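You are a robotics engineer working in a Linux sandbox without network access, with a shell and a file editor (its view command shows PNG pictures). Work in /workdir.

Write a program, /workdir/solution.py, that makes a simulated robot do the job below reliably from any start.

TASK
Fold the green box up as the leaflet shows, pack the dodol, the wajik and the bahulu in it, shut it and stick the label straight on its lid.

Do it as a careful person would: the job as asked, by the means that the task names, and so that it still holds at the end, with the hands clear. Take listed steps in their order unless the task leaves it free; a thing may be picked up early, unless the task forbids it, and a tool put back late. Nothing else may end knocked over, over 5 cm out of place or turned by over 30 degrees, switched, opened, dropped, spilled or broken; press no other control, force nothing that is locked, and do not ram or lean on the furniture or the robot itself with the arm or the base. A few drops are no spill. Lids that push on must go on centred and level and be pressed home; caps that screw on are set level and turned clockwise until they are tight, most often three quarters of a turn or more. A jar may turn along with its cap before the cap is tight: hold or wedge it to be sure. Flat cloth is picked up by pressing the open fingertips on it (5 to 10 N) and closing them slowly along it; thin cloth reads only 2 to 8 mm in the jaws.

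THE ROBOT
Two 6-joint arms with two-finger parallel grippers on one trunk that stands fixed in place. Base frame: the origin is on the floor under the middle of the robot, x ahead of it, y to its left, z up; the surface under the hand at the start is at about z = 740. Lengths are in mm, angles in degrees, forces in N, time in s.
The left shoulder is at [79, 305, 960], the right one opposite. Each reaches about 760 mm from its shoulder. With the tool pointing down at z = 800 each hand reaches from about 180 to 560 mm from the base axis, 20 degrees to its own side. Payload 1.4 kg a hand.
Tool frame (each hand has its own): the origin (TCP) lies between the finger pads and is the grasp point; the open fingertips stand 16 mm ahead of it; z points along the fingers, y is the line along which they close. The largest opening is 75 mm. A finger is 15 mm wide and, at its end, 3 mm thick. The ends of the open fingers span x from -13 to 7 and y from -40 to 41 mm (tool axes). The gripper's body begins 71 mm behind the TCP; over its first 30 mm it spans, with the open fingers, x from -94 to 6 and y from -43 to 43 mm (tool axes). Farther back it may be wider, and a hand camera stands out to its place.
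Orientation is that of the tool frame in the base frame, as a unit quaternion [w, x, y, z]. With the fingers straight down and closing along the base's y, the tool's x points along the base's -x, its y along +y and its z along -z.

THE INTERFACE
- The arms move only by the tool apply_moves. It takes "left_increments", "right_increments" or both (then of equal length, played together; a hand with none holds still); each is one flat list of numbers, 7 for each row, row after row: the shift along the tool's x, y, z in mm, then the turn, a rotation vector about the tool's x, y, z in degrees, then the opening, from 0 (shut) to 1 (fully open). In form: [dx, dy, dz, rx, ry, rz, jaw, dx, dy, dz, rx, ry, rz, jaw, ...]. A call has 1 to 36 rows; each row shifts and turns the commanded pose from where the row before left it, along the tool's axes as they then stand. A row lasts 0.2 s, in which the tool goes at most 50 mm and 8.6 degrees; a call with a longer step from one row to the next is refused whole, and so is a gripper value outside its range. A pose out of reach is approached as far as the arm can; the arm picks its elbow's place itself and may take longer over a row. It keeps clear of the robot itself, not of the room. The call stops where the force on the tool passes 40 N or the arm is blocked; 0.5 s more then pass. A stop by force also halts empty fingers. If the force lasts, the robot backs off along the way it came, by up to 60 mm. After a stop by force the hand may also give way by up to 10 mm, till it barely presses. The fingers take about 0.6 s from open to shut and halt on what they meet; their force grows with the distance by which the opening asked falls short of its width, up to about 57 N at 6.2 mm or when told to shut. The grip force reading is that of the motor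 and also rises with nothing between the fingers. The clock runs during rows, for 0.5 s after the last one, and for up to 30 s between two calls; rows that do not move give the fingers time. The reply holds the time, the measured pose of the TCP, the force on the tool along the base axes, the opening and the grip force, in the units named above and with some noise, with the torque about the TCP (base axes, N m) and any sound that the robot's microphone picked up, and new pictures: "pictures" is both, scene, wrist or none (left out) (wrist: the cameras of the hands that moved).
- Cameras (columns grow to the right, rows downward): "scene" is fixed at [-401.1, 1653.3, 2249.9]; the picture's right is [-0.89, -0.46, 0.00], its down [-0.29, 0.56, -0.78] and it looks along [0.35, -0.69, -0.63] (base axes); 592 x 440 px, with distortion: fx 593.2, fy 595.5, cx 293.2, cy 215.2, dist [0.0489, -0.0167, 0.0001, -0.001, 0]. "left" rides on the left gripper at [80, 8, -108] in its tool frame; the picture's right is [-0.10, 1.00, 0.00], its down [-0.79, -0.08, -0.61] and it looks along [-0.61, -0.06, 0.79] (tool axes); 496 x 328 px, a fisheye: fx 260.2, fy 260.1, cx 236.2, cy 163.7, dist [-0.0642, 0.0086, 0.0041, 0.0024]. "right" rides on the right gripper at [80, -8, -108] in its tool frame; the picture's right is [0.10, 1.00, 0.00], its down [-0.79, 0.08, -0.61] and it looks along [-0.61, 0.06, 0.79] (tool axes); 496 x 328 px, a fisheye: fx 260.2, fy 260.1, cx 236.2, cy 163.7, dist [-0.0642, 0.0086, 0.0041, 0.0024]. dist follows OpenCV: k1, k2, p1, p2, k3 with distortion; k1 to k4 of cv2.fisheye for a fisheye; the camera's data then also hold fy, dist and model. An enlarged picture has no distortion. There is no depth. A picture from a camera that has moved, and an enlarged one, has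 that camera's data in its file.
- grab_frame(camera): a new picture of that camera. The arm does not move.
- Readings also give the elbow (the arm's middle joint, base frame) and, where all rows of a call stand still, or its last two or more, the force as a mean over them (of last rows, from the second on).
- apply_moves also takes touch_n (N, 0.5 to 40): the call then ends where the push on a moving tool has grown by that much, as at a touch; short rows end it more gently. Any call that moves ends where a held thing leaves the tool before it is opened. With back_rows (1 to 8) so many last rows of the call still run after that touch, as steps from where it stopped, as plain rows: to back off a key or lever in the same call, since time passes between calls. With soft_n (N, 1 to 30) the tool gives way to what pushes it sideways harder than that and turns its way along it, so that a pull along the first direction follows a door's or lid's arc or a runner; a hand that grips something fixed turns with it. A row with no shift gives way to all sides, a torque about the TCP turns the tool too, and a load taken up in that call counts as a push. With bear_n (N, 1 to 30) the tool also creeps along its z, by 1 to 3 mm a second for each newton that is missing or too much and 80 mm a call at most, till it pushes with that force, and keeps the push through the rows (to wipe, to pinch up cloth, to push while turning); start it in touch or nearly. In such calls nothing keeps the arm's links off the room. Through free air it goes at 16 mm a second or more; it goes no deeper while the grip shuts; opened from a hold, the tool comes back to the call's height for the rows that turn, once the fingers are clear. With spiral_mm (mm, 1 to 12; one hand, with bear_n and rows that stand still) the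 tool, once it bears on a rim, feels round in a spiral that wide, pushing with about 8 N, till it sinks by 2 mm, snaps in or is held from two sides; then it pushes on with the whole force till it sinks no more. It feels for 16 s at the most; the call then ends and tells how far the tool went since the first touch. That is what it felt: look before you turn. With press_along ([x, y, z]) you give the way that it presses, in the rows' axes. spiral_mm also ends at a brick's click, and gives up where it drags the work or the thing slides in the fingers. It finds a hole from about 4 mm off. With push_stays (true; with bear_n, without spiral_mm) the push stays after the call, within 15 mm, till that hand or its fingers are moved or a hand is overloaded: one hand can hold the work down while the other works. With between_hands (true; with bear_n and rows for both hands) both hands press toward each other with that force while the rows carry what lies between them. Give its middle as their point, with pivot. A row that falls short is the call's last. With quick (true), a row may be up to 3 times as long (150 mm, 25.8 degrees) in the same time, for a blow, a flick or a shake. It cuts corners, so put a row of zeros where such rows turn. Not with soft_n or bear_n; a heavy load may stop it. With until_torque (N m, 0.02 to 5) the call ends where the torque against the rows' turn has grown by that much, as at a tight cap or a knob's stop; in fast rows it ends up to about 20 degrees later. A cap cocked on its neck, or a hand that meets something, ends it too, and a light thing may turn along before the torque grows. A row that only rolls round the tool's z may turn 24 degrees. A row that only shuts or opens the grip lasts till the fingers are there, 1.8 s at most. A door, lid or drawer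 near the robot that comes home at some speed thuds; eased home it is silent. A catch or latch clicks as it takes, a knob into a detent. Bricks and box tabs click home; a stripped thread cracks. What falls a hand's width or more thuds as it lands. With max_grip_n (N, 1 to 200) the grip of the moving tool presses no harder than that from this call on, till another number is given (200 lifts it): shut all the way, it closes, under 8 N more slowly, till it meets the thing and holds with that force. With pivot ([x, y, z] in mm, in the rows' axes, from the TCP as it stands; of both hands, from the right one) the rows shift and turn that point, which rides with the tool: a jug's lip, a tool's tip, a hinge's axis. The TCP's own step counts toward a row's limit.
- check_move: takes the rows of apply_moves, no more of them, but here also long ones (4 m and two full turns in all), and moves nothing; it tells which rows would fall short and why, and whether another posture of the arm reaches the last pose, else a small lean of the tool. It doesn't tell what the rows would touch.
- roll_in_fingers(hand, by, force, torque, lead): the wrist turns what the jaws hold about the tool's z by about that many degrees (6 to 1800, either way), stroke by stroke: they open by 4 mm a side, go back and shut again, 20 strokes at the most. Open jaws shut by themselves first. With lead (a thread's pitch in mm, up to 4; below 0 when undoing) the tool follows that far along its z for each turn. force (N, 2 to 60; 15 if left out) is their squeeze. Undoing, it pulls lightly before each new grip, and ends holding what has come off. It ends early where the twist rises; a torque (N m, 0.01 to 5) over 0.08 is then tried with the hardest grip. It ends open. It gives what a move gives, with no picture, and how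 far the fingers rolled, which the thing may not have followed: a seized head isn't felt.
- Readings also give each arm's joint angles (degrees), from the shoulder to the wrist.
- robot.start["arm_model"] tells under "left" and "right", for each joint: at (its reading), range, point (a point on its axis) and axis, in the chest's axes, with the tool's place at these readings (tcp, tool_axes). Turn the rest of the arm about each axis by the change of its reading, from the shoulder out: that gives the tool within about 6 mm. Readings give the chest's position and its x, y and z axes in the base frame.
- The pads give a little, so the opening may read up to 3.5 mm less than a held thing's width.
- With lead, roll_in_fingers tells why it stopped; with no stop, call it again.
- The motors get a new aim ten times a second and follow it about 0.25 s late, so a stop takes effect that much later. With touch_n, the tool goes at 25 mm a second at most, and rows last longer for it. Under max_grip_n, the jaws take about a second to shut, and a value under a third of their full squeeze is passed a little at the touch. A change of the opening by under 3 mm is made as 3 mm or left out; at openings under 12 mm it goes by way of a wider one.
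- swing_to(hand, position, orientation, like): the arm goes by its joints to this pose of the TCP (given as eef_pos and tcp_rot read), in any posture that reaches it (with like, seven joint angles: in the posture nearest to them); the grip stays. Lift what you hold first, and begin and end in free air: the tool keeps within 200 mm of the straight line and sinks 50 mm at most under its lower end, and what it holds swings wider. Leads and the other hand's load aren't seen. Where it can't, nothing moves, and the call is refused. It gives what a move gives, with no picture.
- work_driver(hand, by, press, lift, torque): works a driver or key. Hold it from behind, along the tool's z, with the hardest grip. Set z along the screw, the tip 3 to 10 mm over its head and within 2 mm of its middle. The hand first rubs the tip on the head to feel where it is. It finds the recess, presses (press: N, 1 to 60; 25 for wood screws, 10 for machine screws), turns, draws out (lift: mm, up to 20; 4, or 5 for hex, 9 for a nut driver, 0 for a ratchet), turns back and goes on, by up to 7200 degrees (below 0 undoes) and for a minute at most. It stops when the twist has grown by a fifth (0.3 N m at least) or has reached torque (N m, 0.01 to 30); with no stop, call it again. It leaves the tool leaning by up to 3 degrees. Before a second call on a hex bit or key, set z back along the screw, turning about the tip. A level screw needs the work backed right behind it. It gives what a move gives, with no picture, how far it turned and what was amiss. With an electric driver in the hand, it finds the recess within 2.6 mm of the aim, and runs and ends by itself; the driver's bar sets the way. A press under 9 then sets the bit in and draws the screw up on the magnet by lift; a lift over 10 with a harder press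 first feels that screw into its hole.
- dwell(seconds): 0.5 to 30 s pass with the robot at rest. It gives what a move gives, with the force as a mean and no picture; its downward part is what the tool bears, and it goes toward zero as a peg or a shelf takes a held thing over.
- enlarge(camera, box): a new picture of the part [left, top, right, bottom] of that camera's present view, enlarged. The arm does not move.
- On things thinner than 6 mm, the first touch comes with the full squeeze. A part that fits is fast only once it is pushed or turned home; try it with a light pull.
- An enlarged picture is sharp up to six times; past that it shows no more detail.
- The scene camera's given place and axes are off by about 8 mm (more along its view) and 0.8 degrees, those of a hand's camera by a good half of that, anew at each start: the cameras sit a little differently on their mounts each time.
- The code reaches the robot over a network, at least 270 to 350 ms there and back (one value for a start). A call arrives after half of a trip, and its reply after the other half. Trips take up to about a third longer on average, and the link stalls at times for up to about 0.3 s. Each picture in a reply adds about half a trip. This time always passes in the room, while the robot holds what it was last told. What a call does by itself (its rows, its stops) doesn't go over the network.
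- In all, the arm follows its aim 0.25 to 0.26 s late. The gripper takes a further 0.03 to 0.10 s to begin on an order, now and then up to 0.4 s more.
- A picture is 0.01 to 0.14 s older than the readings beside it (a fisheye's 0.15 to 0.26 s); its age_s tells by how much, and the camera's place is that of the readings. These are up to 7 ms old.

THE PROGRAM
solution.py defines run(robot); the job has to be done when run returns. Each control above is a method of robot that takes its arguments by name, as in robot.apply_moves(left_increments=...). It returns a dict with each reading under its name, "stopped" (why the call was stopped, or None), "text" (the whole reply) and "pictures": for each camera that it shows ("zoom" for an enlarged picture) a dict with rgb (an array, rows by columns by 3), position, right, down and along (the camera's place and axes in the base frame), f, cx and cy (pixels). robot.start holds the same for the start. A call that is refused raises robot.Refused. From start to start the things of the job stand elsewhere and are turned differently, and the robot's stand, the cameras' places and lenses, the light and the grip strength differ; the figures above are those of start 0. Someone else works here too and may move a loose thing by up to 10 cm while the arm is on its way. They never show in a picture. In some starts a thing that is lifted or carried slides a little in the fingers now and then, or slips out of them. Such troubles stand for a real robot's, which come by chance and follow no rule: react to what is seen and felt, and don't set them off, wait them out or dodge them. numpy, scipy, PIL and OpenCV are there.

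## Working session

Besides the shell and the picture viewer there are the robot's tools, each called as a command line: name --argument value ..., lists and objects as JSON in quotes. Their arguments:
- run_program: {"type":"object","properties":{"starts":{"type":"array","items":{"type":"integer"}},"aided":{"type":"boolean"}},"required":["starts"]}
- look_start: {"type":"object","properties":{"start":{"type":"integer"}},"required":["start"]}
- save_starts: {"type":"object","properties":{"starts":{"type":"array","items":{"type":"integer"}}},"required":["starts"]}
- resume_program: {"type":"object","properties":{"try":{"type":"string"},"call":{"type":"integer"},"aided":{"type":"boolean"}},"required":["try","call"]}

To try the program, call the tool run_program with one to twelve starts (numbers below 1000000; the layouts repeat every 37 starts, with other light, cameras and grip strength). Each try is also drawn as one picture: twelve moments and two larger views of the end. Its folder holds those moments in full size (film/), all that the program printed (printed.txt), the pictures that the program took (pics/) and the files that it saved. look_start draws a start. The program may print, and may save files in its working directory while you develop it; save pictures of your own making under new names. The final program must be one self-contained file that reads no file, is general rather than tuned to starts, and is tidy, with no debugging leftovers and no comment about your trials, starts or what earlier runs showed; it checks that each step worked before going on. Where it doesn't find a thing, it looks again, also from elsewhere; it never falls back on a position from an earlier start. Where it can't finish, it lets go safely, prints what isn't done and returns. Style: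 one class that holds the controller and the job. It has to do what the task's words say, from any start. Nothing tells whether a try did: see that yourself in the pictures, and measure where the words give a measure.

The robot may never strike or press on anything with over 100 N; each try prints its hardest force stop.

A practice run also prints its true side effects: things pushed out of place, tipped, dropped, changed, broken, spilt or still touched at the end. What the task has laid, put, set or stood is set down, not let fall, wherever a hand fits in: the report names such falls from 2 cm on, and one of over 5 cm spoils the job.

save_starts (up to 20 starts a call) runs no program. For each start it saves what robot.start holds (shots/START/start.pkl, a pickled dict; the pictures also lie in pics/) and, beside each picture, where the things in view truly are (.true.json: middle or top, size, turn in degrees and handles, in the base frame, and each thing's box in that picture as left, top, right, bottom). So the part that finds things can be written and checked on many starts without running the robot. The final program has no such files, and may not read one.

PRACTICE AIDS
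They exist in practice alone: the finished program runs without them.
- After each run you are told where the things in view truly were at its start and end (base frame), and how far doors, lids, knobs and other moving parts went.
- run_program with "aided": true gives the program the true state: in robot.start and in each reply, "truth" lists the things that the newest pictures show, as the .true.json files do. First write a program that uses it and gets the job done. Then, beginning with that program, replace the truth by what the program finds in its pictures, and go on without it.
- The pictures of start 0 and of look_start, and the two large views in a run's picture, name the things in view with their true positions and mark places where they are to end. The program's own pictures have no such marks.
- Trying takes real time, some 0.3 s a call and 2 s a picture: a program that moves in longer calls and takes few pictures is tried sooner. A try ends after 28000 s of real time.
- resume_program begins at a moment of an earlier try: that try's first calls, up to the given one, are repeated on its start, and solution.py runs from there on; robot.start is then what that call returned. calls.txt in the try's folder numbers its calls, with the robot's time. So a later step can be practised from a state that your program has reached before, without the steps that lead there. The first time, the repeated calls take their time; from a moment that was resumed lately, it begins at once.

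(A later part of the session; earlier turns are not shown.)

```bash
cd /workdir && grep -A7 "=== lever front" sim/out/run_start9/out.txt | head -16 | cut -c1-200; grep -A7 "=== lever tuck" sim/out/run_start1/out.txt | head -8 | cut -c1-200
```

```text
=== lever front by right t=179.8 cost -5 along [ 1.4  0.5 -9.9] box [336.2  44.1 -87.4] 
  look right [89] hits 182 0.95 misfit 0 place [336.3  44.1 -87.4]  rt=24(19)~8.5 ri=31(36)~9.0 0.1s
[90] near x1.00 t=186.0 | r tip[ 51.6 -85.8  10.1] err[ 0.3 -1.2 -0.6] F[-0.1  0.4 -0.7] w75.0 B331,33,741,-87,0 liw=36.7 lwt=21.5 riw=36.0 rwt=18.5
[92] press x1.00 t=189.8 | r tip[ 49.8 -84.9   2.9] err[-1.5 -0.7  0.9] F[-1.3  0.2 19.8] w66.0 B331,33,741,-87,0 liw=36.7 lwt=21.5 riw=36.0 rwt=18.5
[93] lift x1.00 t=191.8 | r tip[ 49.1 -77.2  22. ] err[-2.2  4.   0.3] F[ 2.  -0.8 15.7] w61.7 B331,33,741,-87,0 liw=36.7 lwt=21.5 riw=36.0 rwt=18.5
[94] leave x1.00 t=194.5 | r tip[ 50.5 -84.1  66.8] err[-0.8  0.4  0.3] F[-1.1  1.8 -1.2] w75.0 B331,33,741,-87,0 liw=36.7 lwt=21.5 riw=36.0 rwt=18.5
  look right [96] hits 295 0.75 misfit 1 place [335.3  44.2 -87.4] NEW front=1(-0)~0.9 rt=23(19)~4.6 ri=32(36)~5.0 0.2s
steps 0.2s ['lever left wing', 'lever right wing', 'lever tuck', 'lever front', 'lever left wing', 'lever right wing']
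=== lever front by right t=197.4 cost -5 along [ 1.4  0.5 -9.9] box [335.3  44.2 -87.4] 
  look right [98] hits 185 0.95 misfit 1 place [335.6  44.2 -87.4]  rt=23(19)~7.0 ri=32(36)~7.6 0.1s
[99] near x1.00 t=203.4 | r tip[ 51.8 -85.5   9.4] err[ 0.6 -1.  -0.8] F[ 1.2 -0.2  0.3] w75.0 B331,33,741,-87,0 liw=36.7 lwt=21.5 riw=36.0 rwt=18.5
[102] press x1.00 t=208.3 | r tip[ 47.3 -85.2   3. ] err[-3.9 -1.2  1.6] F[-0.1 -0.9 21.7] w66.0 B331,33,741,-87,0 liw=36.7 lwt=21.5 riw=36.0 rwt=18.5
[103] lift x1.00 t=210.3 | r tip[ 46.9 -77.3  22. ] err[-4.3  3.7  0.8] F[-0.5  1.2 18.9] w61.6 B331,33,741,-87,0 liw=36.7 lwt=21.5 riw=36.0 rwt=18.5
[104] leave x1.00 t=212.9 | r tip[ 50.4 -84.   66.3] err[-0.9  0.4  0.4] F[ 1.2 -0.7 -1.5] w75.0 B331,33,741,-87,0 liw=36.7 lwt=21.5 riw=36.0 rwt=18.5
  look right [106] hits 307 0.77 misfit 0 place [335.5  43.9 -87.5] NEW front=1(-0)~0.9 rt=23(19)~4.1 ri=32(36)~4.4 0.2s
steps 0.2s ['lever left wing', 'lever right wing', 'lever tuck', 'lever front', 'lever left wing', 'lever right wing']
=== lever tuck by left t=387.6 cost -33 along [  0.   -0.5 -10. ] box [212.1 146.9 -87.1] 
  look left [198] hits 125 0.69 misfit 0 place [212.2 146.9 -87.2]   0.1s
[199] near x1.00 t=394.9 | l tip[ 47.1 246.2   7.4] err[-1.2 -1.3 -1.9] F[-0.3 -1.3 -0.9] w75.0 B213,148,741,-87,0 llw=88.1 rlw=16.9
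[202] press x1.00 t=399.8 | l tip[ 49.7 250.6   2. ] err[1.5 3.5 1.4] F[ 1.1  0.4 18.8] w66.0 B214,148,742,-87,0 llw=88.1 rlw=17.0
[203] lift x1.00 t=402.4 | l tip[ 49.2 238.2  24. ] err[ 0.9 -6.3  1.1] F[ 0.1 -1.4 16.2] w54.7 B214,148,742,-87,0 llw=88.1 rlw=17.1
[204] leave x1.00 t=405.4 | l tip[ 48.5 248.3  65.2] err[0.2 0.7 0.5] F[-0.3 -0.8  1.1] w75.0 B214,148,741,-87,0 llw=88.1 rlw=16.9
  look left [206] hits 249 0.69 misfit 0 place [212.6 147.2 -87.2] NEW tuck=0(0)~1.4 lw=85(88)~0.8 0.4s
steps 0.3s ['lever left inner', 'lever right inner', 'fold right wing 152', 'fold right wing 152', 'lever tuck', 'lever front']
```

```bash
cd /workdir && grep -A18 "=== fold left inner" sim/out/run_start9/out.txt | head -20 | cut -c1-220; grep -A12 "=== fold right wing" sim/out/run_start1/out.txt | head -12 | cut -c1-220; python3 sim/film.py 1 "[208,209,210,211,240,241]" "(420,-200,250)" 420
```

```text
=== fold left inner 115 by left t=118.1 cost -30 along [ 0.  -2.6 -9.7] box [316.7  33.6 -86.7] 
  look left [55] hits 190 0.89 misfit 0 place [316.9  33.6 -86.6]   0.1s
[56] pinch x1.00 t=125.6 | l tip[-162.8   -0.3   49. ] err[3.2 5.5 4.7] F[-11.6  -7.2   0.6] w0.6 B314,19,746,-86,4 bw=3.3 fw=-0.5 liw=52.4 lwt=35.7
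[57] over x1.00 t=127.3 | l tip[-148.1    5.6   43. ] err[ 0.7 11.4  1.3] F[36.5 13.5  0.2] w0 B326,21,746,-84,2 bw=1.6 lbe=2.0 lfe=3.4 liw=71.3 llw=2.1 low=2.3 lwt=43.6 l=0.6
[58] back x1.00 t=129.1 | l tip[-171.4    5.6   45.1] err[-2.5 11.4  1.1] F[20.4  3.  18.9] w1.0 B318,25,742,-87,0 liw=54.2 lwt=32.0 rbe=1.4 rlw=1.3
[59] leave x1.00 t=131.3 | l tip[-172.4   -6.    99.1] err[ 0.6 -0.2  0.2] F[ 0.3 -0.8 -0.8] w34.0 B324,9,741,-86,0 liw=36.7 lwt=21.5
  look left [60] hits 277 0.88 misfit 0 place [329.5  20.8 -86.4] NEW lt=1(22)~11.9 li=22(37)~12.0 0.2s
  look left [62] hits 230 0.86 misfit 1 place [329.4  20.2 -86.4]  lt=0(22)~12.0 li=22(37)~12.0 0.2s
  look right [65] hits 217 0.78 misfit 1 place [329.2  20.3 -86.4]  lt=23(22)~5.2 li=35(37)~6.3 0.2s
steps 0.2s ['lever right inner', 'lever left wing', 'lever right wing', 'lever tuck', 'lever front', 'lever right inner']
=== lever right inner by right t=140.5 cost -33 along [ -0.5   0.  -10. ] box [329.2  20.3 -86.4] 
  look right [67] hits 213 0.84 misfit 1 place [329.2  20.4 -86.4]   0.1s
[68] near x1.00 t=145.9 | r tip[197.3  -0.3  10.3] err[ 1.6 -0.4 -0.4] F[-1.2  0.4 -0.4] w75.0 B324,9,741,-86,0 liw=36.7 lwt=21.5
[70] press x1.00 t=149.7 | r tip[195.8   2.7   2.4] err[0.5 2.6 0.5] F[-0.3 -0.3 20.7] w66.0 B324,9,742,-86,0 liw=36.7 lwt=21.5 rwt=0.6
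[71] lift x1.00 t=152.1 | r tip[187.9   2.8  24.9] err[-3.7  2.7  0.1] F[ 1.2 -0.1 18. ] w58.2 B324,10,741,-86,0 liw=36.7 lwt=21.5 riw=36.4 rwt=8.1
[72] leave x1.00 t=154.7 | r tip[195.4   0.3  66.5] err[-0.2  0.4  0.3] F[0.6 1.4 0.8] w75.0 B324,10,741,-86,0 liw=36.7 lwt=21.5 riw=13.0
  look right [73] hits 203 0.89 misfit 1 place [329.1  21.  -86.5] NEW ri=14(13)~1.1 0.2s
steps 0.2s ['lever right inner', 'lever left wing', 'lever right wing', 'lever tuck', 'lever front', 'lever right inner']
=== lever right inner by right t=154.9 cost -33 along [ -0.5   0.  -10. ] box [329.1  21.  -86.5] 
=== fold right wing 152 by left t=407.7 cost -11 along [-0.  -2.6 -9.7] box [212.6 147.2 -87.2] 
  look left [208] hits 137 0.99 misfit 1 place [212.6 146.9 -87.1]  lw=85(88)~1.2 0.1s
[209] pinch x1.00 t=418.3 | l tip[ 83.6 176.2  48.9] err[-3.5  1.3  6.4] F[-4.2 -0.2  8. ] w2.6 B215,154,742,-88,0 llw=88.1 rlw=88.9
[210] over x1.00 t=421.1 | l tip[ 51.  176.1  22.7] err[0.2 1.2 1.8] F[ 0.3 -1.3 10.1] w2.4 B215,145,742,-88,0 llw=88.1 rlw=153.0
   STOPPED force
SNAG the arm stopped: force
  look left [216] hits 77 0.66 misfit 0 place [191.8 102.9 -91.2] NEW rbe=-3(0)~2.5 rw=17(88)~6.8 0.4s
steps 0.3s ['lever left inner', 'lever right inner', 'fold right wing 152', 'fold right wing 152', 'lever tuck', 'lever front']
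=== lever tuck by left t=441.3 cost -33 along [  0.   -0.5 -10. ] box [191.8 102.9 -91.2] 
  look left [218] hits 192 0.76 misfit 0 place [191.8 103.4 -91.4]  lbe=-4(0)~1.8 rbe=-3(-0)~3.8 rw=17(88)~7.0 0.1s
[219] near x1.00 t=448.3 | l tip[-49.6 245.6   3. ] err[-1.7 -1.9 -6.9] F[-1.2 -2.1  2.3] w75.0 B193,104,741,-92,0 llw=88.1 rlw=88.2
[222] press x1.00 t=453.1 | l tip[-46.5 250.7   2. ] err[1.4 3.7 0.9] F[ 0.  -1.5 21.8] w66.0 B193,104,742,-92,0 llw=88.1 rlw=88.2
```

View /workdir/v/f.png

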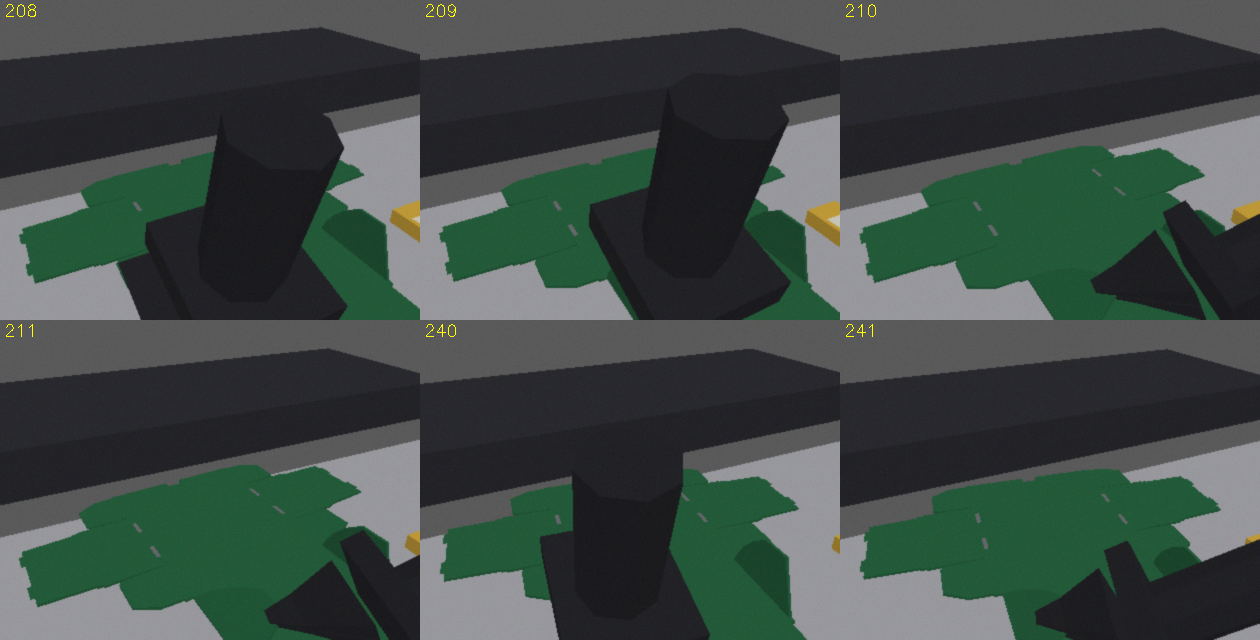

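```bash
cd /workdir && python3 - <<'EOF'
s=open('sim/sim.py').read()
s=s.replace("""            for k in range(n):
                for h in rows: s.aim[h] = a0[h] + (a1[h] - a0[h]) * (k + 1) / n
                s.tick()
            F = {h: s.force(h) for h in rows}""","""            for k in range(n):
                for h in rows: s.aim[h] = a0[h] + (a1[h] - a0[h]) * (k + 1) / n
                s.tick()
            [s.force(h) for h in rows]; F = {h: s.felt(h) for h in rows}""")
s=s.replace("F0 = {h: s.force(h) for h in rows}","F0 = {h: s.felt(h) for h in rows}").replace("(s.force(h) + s.rng.normal(0, 1, 3))","(s.felt(h) + s.rng.normal(0, .3, 3))")
s=s.replace("    def tick(s):","""    def felt(s, h):
        i = s.m.actuator(h + '0').id; M, pts, ax = s.P.chain(s.P.arms[h], s.q(h)); J = np.c_[np.cross(ax, M[:3, 3] - pts) / 1e3, ax]
        return -np.linalg.solve(J, s.d.actuator_force[i:i + 6] - s.m.dof_damping[s.ja[h]] * s.d.qvel[s.ja[h]])[:3]
    def tick(s):""")
s=s.replace('forcerange="-114 114"','forcerange="-80 80"').replace('solimp=".99 .9995 .0005"','solimp=".99 .999 .0005"')
open('sim/sim.py','w').write(s)

s=open('src/40_fold.py').read()
old=s[s.index("        start = length * cos(rest) + 5 - OPEN"):s.index("    def pinch_ways(")]
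new='''        start, share = length * cos(rest) + 6.5 - OPEN, self.random.uniform(0.5, 0.75)
        lift = [on(rest + top * t, min(start + 2.5, -3) * (1 - t)) for t in np.linspace(0, 1, 7)[1:]]
        step = self.step(
            "lever " + name, self.lever, abs(lean) / 1.5, (name, panel.parent),
            above=[on(rest, start, 50, OPEN)], near=[on(rest, start, 9, OPEN)],
            press=[on(rest, start, 0, OPEN, 0.2, force=-3 * Z, rows=2), to(rows=2),
                   on(rest, start, 0, OPEN, share, force=-LEVER_PRESS * Z, rows=2), on(rest, start + 2.5, share=share, rows=4)],
            lift=lift, leave=[on(rest + top, -6, 0, OPEN, force=0 * Z, rows=2), on(rest + top / 2, -8, 8, OPEN), on(rest + 8, start, 60, OPEN)])
        step.phases["lift"] = [dict(way, jaw=0) for way in [dict(step.phases["press"][-1], rows=2), *lift]]
        step.seconds = 14 * (top < 40)
        step.after = {name: max(rest, self.rest_after(rest + top, step.seconds))}
        return step

    def lever(self, job):
        self.begin(job)
        self.play(job, "near")
        self.settle(job.hand)
        self.play(job, "press", max_grip_n=200)
        self.play(job, "lift", max_grip_n=self.random.uniform(9, 12.5))
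        if job.step.seconds:
            self.wait(job.step.seconds)
        self.play(job, "leave", max_grip_n=200)

'''
s=s.replace(old,new).replace("        self.inspect(job.hand, job.step.after)\n","")
old=s[s.index("    def folding_steps("):]
new='''    def folding_steps(self):
        """The steps that can come next, each with its rank. There are none once the tray stands."""
        a, steps = self.angles, []
        for name, enough, peak, seconds in (*((f"{h} inner", 35, 115, 0) for h in HANDS), *((f"{h} wing", 82, 152, 14) for h in HANDS),
                                            ("tuck", 84, 155, 14), ("front", 81, 148, 22)):
            angle = self.flap_angle(name)
            if angle > enough or a["back"] > 20 or ("inner" in name and a[name.replace("inner", "outer")] > 20):
                continue
            if angle < 13:
                steps += [(rank, self.lever_step, name, top) for rank, top in ((2, 48), (4, 38), (12, 28))]
                continue
            steps += [(0, self.fold_step, name, peak, seconds, tilt) for tilt in (90, 72)]
            if angle < 38:
                steps += [(rank, self.fold_step, name, top, 0, tilt) for rank, top in ((3, 110), (3.5, 92)) for tilt in (90, 72)]
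            else:
                steps.append((1, self.push_step, name, peak, seconds))
        if not steps and a["back"] < 81:
            steps = [(0, self.back_step, h + " wing", 148, 22, -85) for h in HANDS]
        for side in HANDS if not steps else ():
            ears = [name for name in (side + " front ear", side + " back ear") if a[name] < 76]
            if ears:
                steps += [(0, self.push_step, name, 152, 6) for name in ears]
            elif a[side + " outer"] < 40:
                steps += [(0, self.raise_step, side, slope) for slope in (120, 100)]
            elif self.flap_angle(side + " inner") < 170:
                steps.append((0, self.roll_step, side))
        return [(rank, make(*args)) for rank, make, *args in steps]

    def advance(self, steps):
        """Does the best of some steps that can be done. Where there is no good one, it moves the box."""
        ranked = sorted(((rank + 3 * self.failures.get(step.title, 0), step) for rank, step in steps), key=lambda s: s[0])

        def first(steps):
            return next(filter(None, (self.arrange(step, self.box) for step in steps)), None)

        job = (first(step for rank, step in ranked if rank < 10) or self.shift_for([step for rank, step in steps if rank < 10])
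               or first(step for rank, step in ranked if rank >= 10))
        if not job:
            raise Snag("no step can be done with the box where it is")
        before = dict(self.angles)
        try:
            job.step.run(job)
        except Snag as snag:
            self.recover(snag)
        self.inspect(job.hand, job.step.after, job.step.disturbs)
        if hasattr(job, "way"):
            self.failures = {}
        elif all(abs(self.angles[name] - before[name]) < 3 for name in job.step.after):
            self.failures[job.step.title] = self.failures.get(job.step.title, 0) + 1
'''
s=s.replace(old,new).replace('''"slide by " + name, None,''','''"slide by " + name, self.slide,''')
open('src/40_fold.py','w').write(s)

s=open('src/30_plan.py').read()
s=s.replace("        self.inspect(job.hand, job.step.after)\n","")
s=s.replace("holders=None, variety=2 + 4 * held,","holders=None, variety=2 + 4 * held, disturbs=(),")
old=s[s.index("    def recover("):s.index("    # ---------------------------------------------------------------- moving the box")]
new='''    def recover(self, snag):
        """Lets go after a step that went wrong and draws both hands back."""
        print("trying again:", snag)
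        for h in HANDS:
            a = self.arms[h]
            self.move({h: to(force=0 * Z, jaw=max(self.width(h), 30), rows=3)}, max_grip_n=200)
            self.resync(h)
            if a.goal[2, 3] < TABLE + 130:
                ways = [a.goal @ shift(0, 0, -50), shift(0, 0, 45) @ a.goal @ shift(0, 0, -30), shift(0, 0, 60) @ a.goal]
                spare = self.motor_angles(h, np.array(ways))[1]
                if spare.max() > 0:
                    self.move({h: ways[np.argmax(spare > 0)]}, 12)
        self.touched = True

'''
s=s.replace(old,new)
s=s.replace('''        """Slides the box to where one of these steps can be done, or else toward the middle."""''','''        """A job that slides the box to where one of these steps can be done, or else toward the middle."""''')
s=s.replace("                return self.slide(job)\n","                return job\n")
s=s.replace('''        if not fallback:
            raise Snag("the box can't be moved")
        self.slide(fallback[self.random.integers(len(fallback) + 1) // 2])
''','''        return fallback[self.random.integers(len(fallback) + 1) // 2] if fallback else None
''')
open('src/30_plan.py','w').write(s)
s=open('src/10_arm.py').read()
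s=s.replace("        self.sweets = {}\n","        self.sweets = {}\n        self.failures = {}\n")
open('src/10_arm.py','w').write(s)
s=open('src/01_const.py').read()
s=s.replace("HOLD = 17.0","HOLD, LEVER_PRESS = 17.0, 19.0")
open('src/01_const.py','w').write(s)
s=open('ex/x2.py').read()
s=s.replace("[s.title for s in steps][:6]","[s.title for r, s in steps][:6]").replace("say('SNAG', e); p.recover()","p.recover(e); p.inspect('left', {})")
open('ex/x2.py','w').write(s)
s=open('ex/dev.py').read()
s+='''def _recover(s, e): say('SNAG', e); Packer.recover(s, e)
Dev.recover = _recover
def print(*a): pass
'''
s=s.replace("def say(*a): print(","def say(*a): __import__('builtins').print(")
open('ex/dev.py','w').write(s)
s=open('src/40_fold.py').read()
s=s.replace("        if not 0.4 < self.width(job.hand) < 7:","        if self.width(job.hand) > 7:")
open('src/40_fold.py','w').write(s)
EOF
sed -i 's/for k in range(45)/for k in range(32)/' ex/x2.py
./mk.sh x2; (timeout 560 python3 sim/go.py 9 &  timeout 560 python3 sim/go.py 1; wait); ./sm.sh sim/out/run_start{9,1}/out.txt
```

```text
9 robot 618 s; real 184 s; calls 259
1 robot 748 s; real 199 s; calls 295
# sim/out/run_start9/out.txt

89 lever left inner l [316. 35. -86] c41 | li=20(19)
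103 fold left inner 115 l [316 34 -86] c48 | lt=30(19) li=24(33)
117 lever right inner r [322 11 -86] c55 | lt=29(19) li=23(33) ri=20(20)
131 fold right inner 115 r [322 11 -86] c62 | lt=28(19) li=23(33) rt=25(22) ri=29(33)
144 lever front r [341 57 -92] c70 | front=15(15) lt=28(19) li=23(33) rt=26(22) ri=29(33)
178 fold front 148 r [340 58. -93. ] c80 | front=82(82) lfe=-0(-4) lt=26(19) li=25(33) rfe=-0(-4) rt=26(22) ri=29(33)
219 slide by front l [350 57 -93] to [332 33 -99] c90 | front=79(82) lfe=-0(-4) lt=26(19) li=25(33) rfe=-0(-4) rt=25(22) ri=28(33)
238 fold front 148 r [340 26 -99] c97 | front=86(86) lfe=-0(-9) lt=26(19) li=25(33) rfe=-0(-9) rt=25(22) ri=28(33)
285 slide by front l [334 26 -99] to [323 21 -91] c107 | front=83(86) lfe=-0(-9) lt=26(19) li=25(33) rfe=-0(-9) ri=29(33)
305 slide by front l [324 20 -91] to [335 17 -91] c114 | front=83(86) lfe=-0(-9) lt=26(19) li=25(33) rfe=-0(-9) ri=29(33)
316 slide by front l [346 26 -82] to [324. -4 -83. ] c120 | front=83(86) lfe=-0(-9) lt=26(19) li=25(33) rfe=-0(-9) ri=29(33)
328 slide by front l [320 -4 -82] to [317 2 -83] c126 | front=83(86) lfe=-0(-9) lt=26(19) li=25(33) rfe=-0(-9) ri=29(33)
340 slide by front l [319 2 -84. ] to [333 -0 -92] c132 | front=83(86) lfe=-0(-9) lt=26(19) li=25(33) rfe=-0(-9) ri=29(33)
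351 slide by front l [335 0 -92] to [340 -5 -93] c138 | front=83(86) lfe=-0(-9) lt=26(19) li=25(33) rfe=-0(-9) ri=29(33)
363 slide by front l [334 0 -93] to [324 -14. -80] c144 | front=83(86) lfe=-0(-9) lt=26(19) li=25(33) rfe=-0(-9) ri=30(33)
374 slide by front l [321 -14 -80] to [ 331 9. -101] c150 | front=83(86) lfe=-0(-9) lt=26(19) li=25(33) rfe=-0(-9)
386 slide by front l [ 333 3 -101] to [315 1 -93] c156 | front=84(86) lfe=-0(-9) lt=26(19) li=25(33) rfe=-0(-9)
398 slide by front l [320 -3 -93] to [324 -7 -91. ] c162 | front=82(86) lfe=-0(-9) lt=26(19) li=25(33) rfe=-0(-9)
409 slide by front l [332 -8 -90] to [320 9 -95] c168 | front=83(86) lfe=-0(-9) lt=26(19) li=25(33) rfe=-0(-9)
421 slide by front l [323 8. -95] to [327 -0 -82] c174 | front=83(86) lfe=-0(-9) lt=26(19) li=25(33) rfe=-0(-9) ri=30(33)
432 slide by front l [327 2 -82] to [321 14 -87] c180 | front=83(86) lfe=-0(-9) lt=26(19) li=25(33) rfe=-0(-9) ri=30(33)
444 slide by front l [320 10 -88] to [323 -10 -85] c186 | front=83(86) lfe=-0(-9) lt=26(19) li=25(33) rfe=-0(-9) ri=30(33)
455 slide by front l [323 -12 -84] to [323 -6 -88] c192 | front=84(86) lfe=-0(-9) lt=26(19) li=25(33) rfe=-0(-9) ri=30(33)
466 slide by front l [328 -6 -89] to [321 -10 -79] c198 | front=83(86) lfe=-0(-9) lt=26(19) li=25(33) rfe=-0(-9) ri=29(33)
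478 slide by front l [317 -10 -78] to [314 2 -92. ] c204 | front=83(86) lfe=-0(-9) lt=26(19) li=25(33) rfe=-0(-9)
490 slide by front l [316 -4 -92] to [320. -15 -91] c210 | front=83(86) lfe=-0(-9) lt=26(19) li=25(33) rfe=-0(-9)
502 slide by front l [323 -17 -91] to [323 -4 -91] c216 | front=83(86) lfe=-0(-9) lt=26(19) li=25(33) rfe=-0(-9)
513 slide by front l [329 -11 -91] to [ 328 -2. -100] c222 | front=83(86) lfe=-0(-9) lt=26(19) li=25(33) rfe=-0(-9)
525 slide by front l [ 331 -8 -101] to [ 329 7 -100] c228 | front=83(86) lfe=-0(-9) lt=26(19) li=25(33) rfe=-0(-9)
537 slide by front l [ 334 4 -100] to [ 320 9 -101] c234 NONE | front=83(86) lfe=-0(-9) lt=26(19) li=25(33) rfe=-0(-9)
552 lever left wing r [ 292 -4 -119] c243 | front=83(86) lfe=-0(-9) lt=25(19) li=27(33) lw=19(19) rfe=-0(-9)
581 fold left wing 152 r [ 293 -3 -119] c253 | front=83(86) lfe=-0(-9) lt=24(19) li=28(33) lw=19(19) rfe=-0(-9)
# sim/out/run_start1/out.txt

84 lever left wing l [220 132 -86] c43 | lw=17(19)
109 fold left wing 152 l [220 131 -87] c53 | lw=88(88)
143 lever right wing l [215 136 -87] c62 | rw=16(20)
162 lever tuck l [215 138 -87] c72 | tuck=18(19)
181 fold tuck 155 l [215 138. -87] c81 | tuck=87(90)
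213 fold right wing 110 l [233. 138 -86] c90 | rw=54(57)
229 push right wing l [228 154 -83] !SNAG the right hand has no free way | rw=55(57)
241 push right wing r [228 155 -83] c107 | rw=88(87)
282 slide by left wing l [227 153 -82] to [ 307 36 -105] c118 | lw=86(88)
303 lever left inner l [ 305 43 -106] c125 | li=20(20)
319 fold left inner 115 l [ 305 43 -106] c134 | lt=22(20) li=32(33)
333 lever front r [ 306 27 -106] c142 | front=15(15)
368 fold front 110 r [ 306 29 -105] c152 | front=52(55) lw=85(88)
382 fold front 148 r [ 337 27 -106] c159 | front=80(84) lfe=-0(-6) rfe=-0(-6)
421 fold front 148 r [ 330 17. -107] c167 | front=83(86) lfe=-0(-9) rfe=-0(-9)
458 slide by front l [ 324 19 -107] to [ 337 37 -116] c177 | front=83(86) lfe=-0(-9) rfe=-0(-9)
476 slide by front l [ 333. 28 -118] to [ 332. 36 -114] c183 | front=84(86) lfe=-0(-9) rfe=-0(-9)
487 slide by front l [ 340 33 -114] to [ 344. 41. -116] c189 | front=84(86) lfe=-0(-9) rfe=-0(-9)
501 slide by front l [ 332 41 -125] to [ 312 30 -113. ] c197 | front=84(86) lfe=-0(-9) rfe=-0(-9)
513 slide by front l [ 314 33. -113] to [ 327 22 -121] c203 | front=86(86) lfe=-0(-9) lw=85(88) rfe=-0(-9) rw=84(87)
531 slide by front l [ 316 27 -122] to [ 314 28 -112] c210 | front=86(86) lfe=-0(-9) lw=85(88) rfe=-0(-9)
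548 slide by front l [ 321 23 -113] to [ 313 23 -113] c218 | front=86(86) lfe=-0(-9) rfe=-0(-9) rw=83(87)
566 slide by front l [ 315 27 -113] to [ 316. 22 -118] c225 | front=84(86) lfe=-0(-9) rfe=-0(-9)
582 slide by front l [ 319 21 -119] to [ 323 23 -112] c232 | front=86(86) lfe=-0(-9) rfe=-0(-9)
600 slide by front l [ 326 26 -112] to [ 326 18 -117] c239 | front=83(86) lfe=-0(-9) rfe=-0(-9)
616 slide by front l [ 323. 22 -117] to [ 332 27 -121] c246 | front=83(86) lfe=-0(-9) rfe=-0(-9)
629 slide by front l [ 336 25 -123] to [ 333 34. -114] c252 NONE | front=86(86) lfe=-0(-9) rfe=-0(-9)
650 lever right inner l [ 349 74 -119] c261 | lfe=-0(-9) lw=85(88) rfe=-0(-9) ri=9(15) rw=83(87)
682 slide by front l [ 346 70 -119] to [ 340 27 -114] c272 | front=83(86) lfe=-0(-9) rfe=-0(-9) ri=9(15) rw=83(87)
697 slide by front l [ 339 30 -114] to [ 338 21 -115] c279 | front=83(86) lfe=-0(-9) rfe=-0(-9) ri=11(15) rw=84(87)
713 slide by front l [ 337 17 -116] to [ 344 39 -118] c285 | front=83(86) lfe=-0(-9) lw=85(88) rfe=-0(-9) ri=11(15) rw=84(87)
731 slide by front l [ 339 46 -119] to [ 341 40. -116] c292 | front=84(86) lfe=-0(-9) lw=85(88) rfe=-0(-9) ri=10(15)
```

```bash
cd /workdir && cat > maps.py <<'EOF'
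import glob, pickle, sys, time, os
os.environ['OPENBLAS_NUM_THREADS']='1'
exec(''.join(open(f).read() for f in sorted(glob.glob('/workdir/src/[0-8]*.py'))))
st=pickle.load(open('shots/9/start.pkl','rb')); P=Packer(SimpleNamespace(start=st))
def setA(**k):
    P.angles=dict.fromkeys(P.panels,0.)
    for n,v in k.items():
        n=n.replace('_',' ')
        for m in ([n] if n in P.angles else ['left '+n,'right '+n]): P.angles[m]=v
def show(title, steps, y=0):
    t=time.time(); print(title,'y',y, ' (rows x; columns yaw -180..165 by 15)')
    for x in (480,440,400,360,320,280,240,200):
        r=''
        for yaw in range(-180,180,15):
            j=next(filter(None,(P.arrange(s,planar(x,y,yaw),3) for s in steps)),None); r+=('|' if yaw%90==0 else '')+(j.hand[0] if j else '.')
        print('  ',x,r)
    print('   %.2fs each'%((time.time()-t)/192))
pre=dict(inner=33,top=20); pre2=dict(pre,wing=88,tuck=88); pre3=dict(pre2,front=86); pre4=dict(pre3,back=86,lid=-48); pre5=dict(pre4,front_ear=85,back_ear=85)
J={'li':(dict(),lambda:[P.lever_step('right inner',48)]),'lw':(dict(),lambda:[P.lever_step('right wing',48)]),'lt':(dict(),lambda:[P.lever_step('tuck',48)]),'lf':(dict(),lambda:[P.lever_step('front',48)]),
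 'lw38':(dict(),lambda:[P.lever_step('right wing',38)]),
 'fw':(dict(pre,right_wing=20),lambda:[P.fold_step('right wing',152,14,a) for a in (90,72)]),'ft':(dict(pre,tuck=20,wing=88),lambda:[P.fold_step('tuck',155,14,a) for a in (90,72)]),'ff':(dict(pre2,front=20),lambda:[P.fold_step('front',148,14,a) for a in (90,72)]),
 'back':(pre3,lambda:[P.back_step(h+' wing',148,22,-85) for h in HANDS]),'fe':(pre4,lambda:[P.push_step('right front ear',152,6)]),'be':(pre4,lambda:[P.push_step('right back ear',152,6)]),
 'raise':(pre5,lambda:[P.raise_step('right',s) for s in (120,100)]),'roll':(dict(pre5,right_outer=50),lambda:[P.roll_step('right')])}
if __name__=='__main__':
  for k in sys.argv[1].split(','):
    setA(**J[k][0]); steps=J[k][1](); print([ (int((s.gaps['left']>0).sum()),len(s.gaps['left'])) for s in steps])
    for y in eval(sys.argv[2]) if len(sys.argv)>2 else (0,): show(k,steps,y)
EOF
(python3 maps.py li,lw,lw38,lt,lf,fw,ft,ff > /tmp/m1.txt & python3 maps.py back,fe,be,raise,roll > /tmp/m2.txt; wait); paste <(cut -c1-46 /tmp/m1.txt | head -44 | awk '{printf "%-46s\n",$0}') <(cut -c1-46 /tmp/m1.txt | tail -44| awk '{printf "%-46s\n",$0}'); cut -c1-46 /tmp/m2.txt
```

```text
[(6, 6)]                                      	[(24, 24)]                                    
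li y 0  (rows x; columns yaw -180..165 by 15) 	lf y 0  (rows x; columns yaw -180..165 by 15) 
   480 |..l...|.r....|.....l|....r.           	   480 |.rrr..|...lll|.rrrr.|..llll           
   440 |.lll.r|rrr...|....ll|ll.rrr           	   440 |rrrrr.|..llll|llrrrr|rllllr           
   400 |.....r|rrr...|....ll|ll....           	   400 |rrrrrr|.lllll|llrrrl|rllllr           
   360 |.....r|rrrr..|...lll|ll....           	   360 |rrrrrr|llllll|lrrrll|llllll           
   320 |......|rrrrr.|..llll|l.....           	   320 |rrrrrr|.lllll|llllll|llllrr           
   280 |......|rrrrrr|.lllll|l.....           	   280 |rrrr..|...lll|llllrr|llllrr           
   240 |......|.rrrrr|llllll|......           	   240 |rr....|.....l|lrrrrr|.lllll           
   200 |......|...rrr|llll..|......           	   200 |......|......|......|......           
   0.01s each                                 	   0.01s each                                 
[(6, 6)]                                      	[(14, 14), (14, 14)]                          
lw y 0  (rows x; columns yaw -180..165 by 15) 	fw y 0  (rows x; columns yaw -180..165 by 15) 
   480 |......|......|.lllll|lrrrrr           	   480 |......|......|.llll.|rrrrr.           
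   440 |r.....|......|llllll|....rr           	   440 |......|......|llll..|r...r.           
   400 |r.....|......|llll..|......           	   400 |...l..|..rr.l|lll...|......           
   360 |.r....|.....l|lll...|......           	   360 |.lllll|.rrrll|ll....|......           
   320 |..r...|....ll|ll....|......           	   320 |.lllll|lrrlll|......|......           
   280 |..rr..|..llll|ll....|......           	   280 |..llll|lllll.|......|......           
   240 |...r..|..llll|......|......           	   240 |....ll|lllll.|......|......           
   200 |....rr|.llll.|......|......           	   200 |.....l|llll..|......|......           
   0.01s each                                 	   0.02s each                                 
[(6, 6)]                                      	[(14, 42), (14, 42)]                          
lw38 y 0  (rows x; columns yaw -180..165 by 15	ft y 0  (rows x; columns yaw -180..165 by 15) 
   480 |r.....|......|.lllll|lrrrrr           	   480 |rrrr..|...lll|llrrr.|..lllr           
   440 |r.....|......|llllll|....rr           	   440 |rrrrr.|..llll|llr...|....lr           
   400 |rrr...|......|lllll.|......           	   400 |rrrrr.|..llll|l.....|......           
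   360 |.rrr..|.....l|llll..|......           	   360 |rrrrrr|.lllll|l.....|......           
   320 |..rr..|....ll|lll...|......           	   320 |rrrrrr|.lllll|l.....|......           
   280 |..rrrr|..llll|ll....|......           	   280 |..rrrr|rllll.|......|......           
   240 |...rrr|r.llll|l.....|......           	   240 |...rrr|rlll..|......|......           
   200 |....rr|rrllll|......|......           	   200 |......|......|......|......           
   0.01s each                                 	   0.02s each                                 
[(18, 18)]                                    	[(31, 56), (31, 56)]                          
lt y 0  (rows x; columns yaw -180..165 by 15) 	ff y 0  (rows x; columns yaw -180..165 by 15) 
   480 |rr....|.....l|llllr.|..lrrr           	   480 |rrrrr.|..llll|lrrrrr|.lllll           
   440 |rrr...|....ll|llll..|...rrr           	   440 |rrrrr.|..llll|llrrrr|lllllr           
   400 |rrrr..|...lll|lll...|....rr           	   400 |rrrrrr|.lllll|llrrrr|lllllr           
   360 |rrrr..|...lll|lll...|....rr           	   360 |rrrrrr|.lllll|llllrr|lllrrr           
   320 |rrrrr.|..llll|ll....|.....r           	   320 |rrrrrr|.lllll|llllr.|..lrrr           
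   280 |rrrrrr|rlllll|l.....|......           	   280 |rrrr..|...lll|lllr..|...lrr           
   240 |rrrrrr|rlllll|l.....|......           	   240 |rr....|.....l|lll...|....rr           
   200 |.rrrrr|llllll|......|......           	   200 |......|......|......|......           
   0.01s each                                 	   0.03s each                                 
[(10, 22), (10, 22)]
back y 0  (rows x; columns yaw -180..165 by 15
   480 |......|......|......|......
   440 |......|......|......|......
   400 |......|......|......|......
   360 |......|......|......|......
   320 |......|......|......|......
   280 |......|......|......|......
   240 |......|......|......|......
   200 |......|......|......|......
   0.03s each
[(28, 136)]
fe y 0  (rows x; columns yaw -180..165 by 15)
   480 |...rrr|rrrrr.|......|lllll.
   440 |l....r|rrrrrr|.....l|llllll
   400 |l....r|rrrrrr|....ll|llllll
   360 |......|.rrrrr|r...ll|lllll.
   320 |......|..rrrr|rr.lll|lll...
   280 |......|..rr..|...lll|ll....
   240 |......|..r...|.....l|l.....
   200 |......|......|......|......
   0.14s each
[(0, 136)]
be y 0  (rows x; columns yaw -180..165 by 15)
   480 |......|......|......|......
   440 |......|......|......|......
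   400 |......|......|......|......
   360 |......|......|......|......
   320 |......|......|......|......
   280 |......|......|......|......
   240 |......|......|......|......
   200 |......|......|......|......
   0.00s each
[(13, 30), (15, 30)]
raise y 0  (rows x; columns yaw -180..165 by 1
   480 |......|......|......|....l.
   440 |......|......|......|....ll
   400 |......|......|......|...lll
   360 |......|......|......|...ll.
   320 |......|......|......|..l...
   280 |......|......|......|......
   240 |......|......|......|......
   200 |......|......|......|......
   0.09s each
[(2, 60)]
roll y 0  (rows x; columns yaw -180..165 by 15
   480 |......|.rr...|......|......
   440 |......|.rr...|......|......
   400 |......|rrrr..|......|......
   360 |......|.rr...|......|......
   320 |......|......|......|......
   280 |......|......|......|......
   240 |......|......|......|......
   200 |......|......|......|......
   0.01s each
```

```bash
cd /workdir && cat > diag.py <<'EOF'
import sys; from maps import *
np.set_printoptions(precision=1, suppress=True, linewidth=200)
def gaps(s, h='right', top=4):
    for v in np.argsort(-s.gaps[h])[:top]:
        worst=sorted((float(P.gap(P.hand_balls(h,s.goals[v,k],s.jaws[k]),{n:sl},s.touch)),k,n) for k,S in enumerate(s.slabs) for n,sl in S.items())
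        seen={}; [seen.setdefault(n,(round(g),k)) for g,k,n in worst]
        print('   v',v,'along',s.goals[v,1,:3,2]*10,'x',s.goals[v,1,:3,0]*10,list(seen.items())[:3])
def stages(s, place):
    for h in HANDS:
        idx=np.flatnonzero(s.gaps[h]>0); q,sp=P.motor_angles(h,place@s.goals[idx]); ok=sp.min(1)>3
        V=P.variants(s,h,place,3,24); H=P.variants(P.holders(s),OTHER[h],place,3,400) if s.held else []
        best=max((P.apart(j.body[:,None],np.array([k.body[1] for k in H])).min(0).max() for j in V[:12]),default=None) if H else None
        print('  ',h,'gap ok',len(idx),'reach',ok.sum(),'best spare %.0f'%sp.min(1).max(initial=-99),'room',len(V),'holders',len(P.holders(s).goals) if s.held else 0,len(H),'apart',best)
if __name__=='__main__':
  for k in sys.argv[1].split(','):
    setA(**J[k][0]); s=J[k][1]()[0]; print(k,len(s.slabs)); gaps(s)
    for pl in eval(sys.argv[2]): print('  place',pl); stages(s,planar(*pl))
EOF
python3 diag.py back,be,raise,roll "[(330,0,-90),(400,0,-90),(380,0,0),(400,0,90)]"
```

```text
back 18
   v 3 along [ 0.  -3.1 -9.5] x [ 0.   9.5 -3.1] [('lid', (15, 12)), ('front', (21, 12)), ('left front ear', (23, 12))]
   v 18 along [ 0.   3.1 -9.5] x [ 0.  -9.5 -3.1] [('lid', (15, 8)), ('tuck', (20, 11)), ('front', (28, 14))]
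   v 2 along [ 0.  -4.5 -8.9] x [ 0.   8.9 -4.5] [('lid', (14, 12)), ('tuck', (25, 11)), ('front', (28, 12))]
   v 1 along [ 0.  -5.9 -8.1] x [ 0.   8.1 -5.9] [('lid', (14, 4)), ('tuck', (17, 11)), ('left wing', (25, 1))]
  place (330, 0, -90)
   left gap ok 10 reach 1 best spare 5 room 0 holders 0 0 apart None
   right gap ok 10 reach 0 best spare -26 room 0 holders 0 0 apart None
  place (400, 0, -90)
   left gap ok 10 reach 0 best spare -13 room 0 holders 0 0 apart None
   right gap ok 10 reach 0 best spare -99 room 0 holders 0 0 apart None
  place (380, 0, 0)
   left gap ok 10 reach 1 best spare 9 room 1 holders 0 0 apart None
   right gap ok 10 reach 1 best spare 9 room 1 holders 0 0 apart None
  place (400, 0, 90)
   left gap ok 10 reach 0 best spare -99 room 0 holders 0 0 apart None
   right gap ok 10 reach 0 best spare 1 room 0 holders 0 0 apart None
be 17
   v 72 along [ 0.   4.7 -8.8] x [-10.   0.  -0.] [('right wing', (0, 11)), ('right inner', (13, 3)), ('front', (14, 9))]
   v 95 along [-4.7 -0.  -8.8] x [-6.2  7.1  3.3] [('right inner', (-4, 2)), ('tuck', (-4, 11)), ('right wing', (-1, 11))]
   v 128 along [ 3.3  3.3 -8.8] x [-9.4  0.6 -3.3] [('right wing', (-5, 11)), ('lid', (5, 1)), ('tuck', (5, 0))]
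   v 80 along [-3.3  3.3 -8.8] x [-9.4 -0.6  3.3] [('right wing', (-6, 11)), ('right inner', (-5, 3)), ('right front ear', (13, 12))]
  place (330, 0, -90)
   left gap ok 0 reach 0 best spare -99 room 0 holders 142 65 apart None
   right gap ok 0 reach 0 best spare -99 room 0 holders 142 69 apart None
  place (400, 0, -90)
   left gap ok 0 reach 0 best spare -99 room 0 holders 142 74 apart None
   right gap ok 0 reach 0 best spare -99 room 0 holders 142 78 apart None
  place (380, 0, 0)
   left gap ok 0 reach 0 best spare -99 room 0 holders 142 73 apart None
   right gap ok 0 reach 0 best spare -99 room 0 holders 142 63 apart None
  place (400, 0, 90)
   left gap ok 0 reach 0 best spare -99 room 0 holders 142 63 apart None
   right gap ok 0 reach 0 best spare -99 room 0 holders 142 60 apart None
raise 17
   v 14 along [ 0.   5.  -8.7] x [ 0.  -8.7 -5. ] [('right front ear', (25, 15)), ('right wing', (31, 12)), ('right top', (32, 7))]
   v 16 along [ 0.   2.6 -9.7] x [-0.   9.7  2.6] [('right front ear', (24, 15)), ('right back ear', (31, 15)), ('right top', (31, 7))]
   v 18 along [ 0.   5.  -8.7] x [-0.   8.7  5. ] [('right front ear', (24, 15)), ('right top', (31, 7)), ('front', (33, 15))]
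   v 15 along [  0.   0. -10.] x [ 0. 10.  0.] [('right front ear', (24, 15)), ('right top', (31, 7)), ('right back ear', (32, 15))]
  place (330, 0, -90)
   left gap ok 13 reach 3 best spare 8 room 1 holders 92 32 apart -58.48229642093672
   right gap ok 11 reach 5 best spare 17 room 2 holders 92 49 apart -45.4430724081887
  place (400, 0, -90)
   left gap ok 13 reach 0 best spare -0 room 0 holders 92 41 apart None
   right gap ok 11 reach 4 best spare 29 room 4 holders 92 57 apart -37.153296845232354
  place (380, 0, 0)
   left gap ok 13 reach 0 best spare -99 room 0 holders 92 54 apart None
   right gap ok 11 reach 1 best spare 6 room 1 holders 92 42 apart -18.659874247187055
  place (400, 0, 90)
   left gap ok 13 reach 2 best spare 12 room 2 holders 92 43 apart -31.96653901203934
   right gap ok 11 reach 0 best spare -99 room 0 holders 92 26 apart None
roll 16
   v 29 along [-2.4  4.1 -8.8] x [-1.1 -9.1 -3.9] [('right wing', (0, 13)), ('front', (17, 12)), ('right top', (22, 12))]
   v 28 along [-3.9  4.1 -8.3] x [-1.7 -9.1 -3.7] [('right wing', (0, 13)), ('front', (17, 12)), ('right top', (22, 12))]
   v 12 along [-4.1  2.1 -8.9] x [0.9 9.8 1.9] [('front', (-6, 12)), ('right wing', (-2, 12)), ('right top', (15, 12))]
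   v 13 along [-2.5  2.1 -9.4] x [0.5 9.8 2. ] [('front', (-6, 12)), ('right wing', (-2, 12)), ('right top', (15, 12))]
  place (330, 0, -90)
   left gap ok 2 reach 0 best spare -99 room 0 holders 31 8 apart None
   right gap ok 2 reach 2 best spare 17 room 0 holders 31 20 apart None
  place (400, 0, -90)
   left gap ok 2 reach 0 best spare -99 room 0 holders 31 12 apart None
   right gap ok 2 reach 2 best spare 33 room 2 holders 31 23 apart 21.093106573029118
  place (380, 0, 0)
   left gap ok 2 reach 0 best spare -99 room 0 holders 31 20 apart None
   right gap ok 2 reach 0 best spare -99 room 0 holders 31 22 apart None
  place (400, 0, 90)
   left gap ok 2 reach 0 best spare -58 room 0 holders 31 24 apart None
   right gap ok 2 reach 0 best spare -99 room 0 holders 31 4 apart None
```

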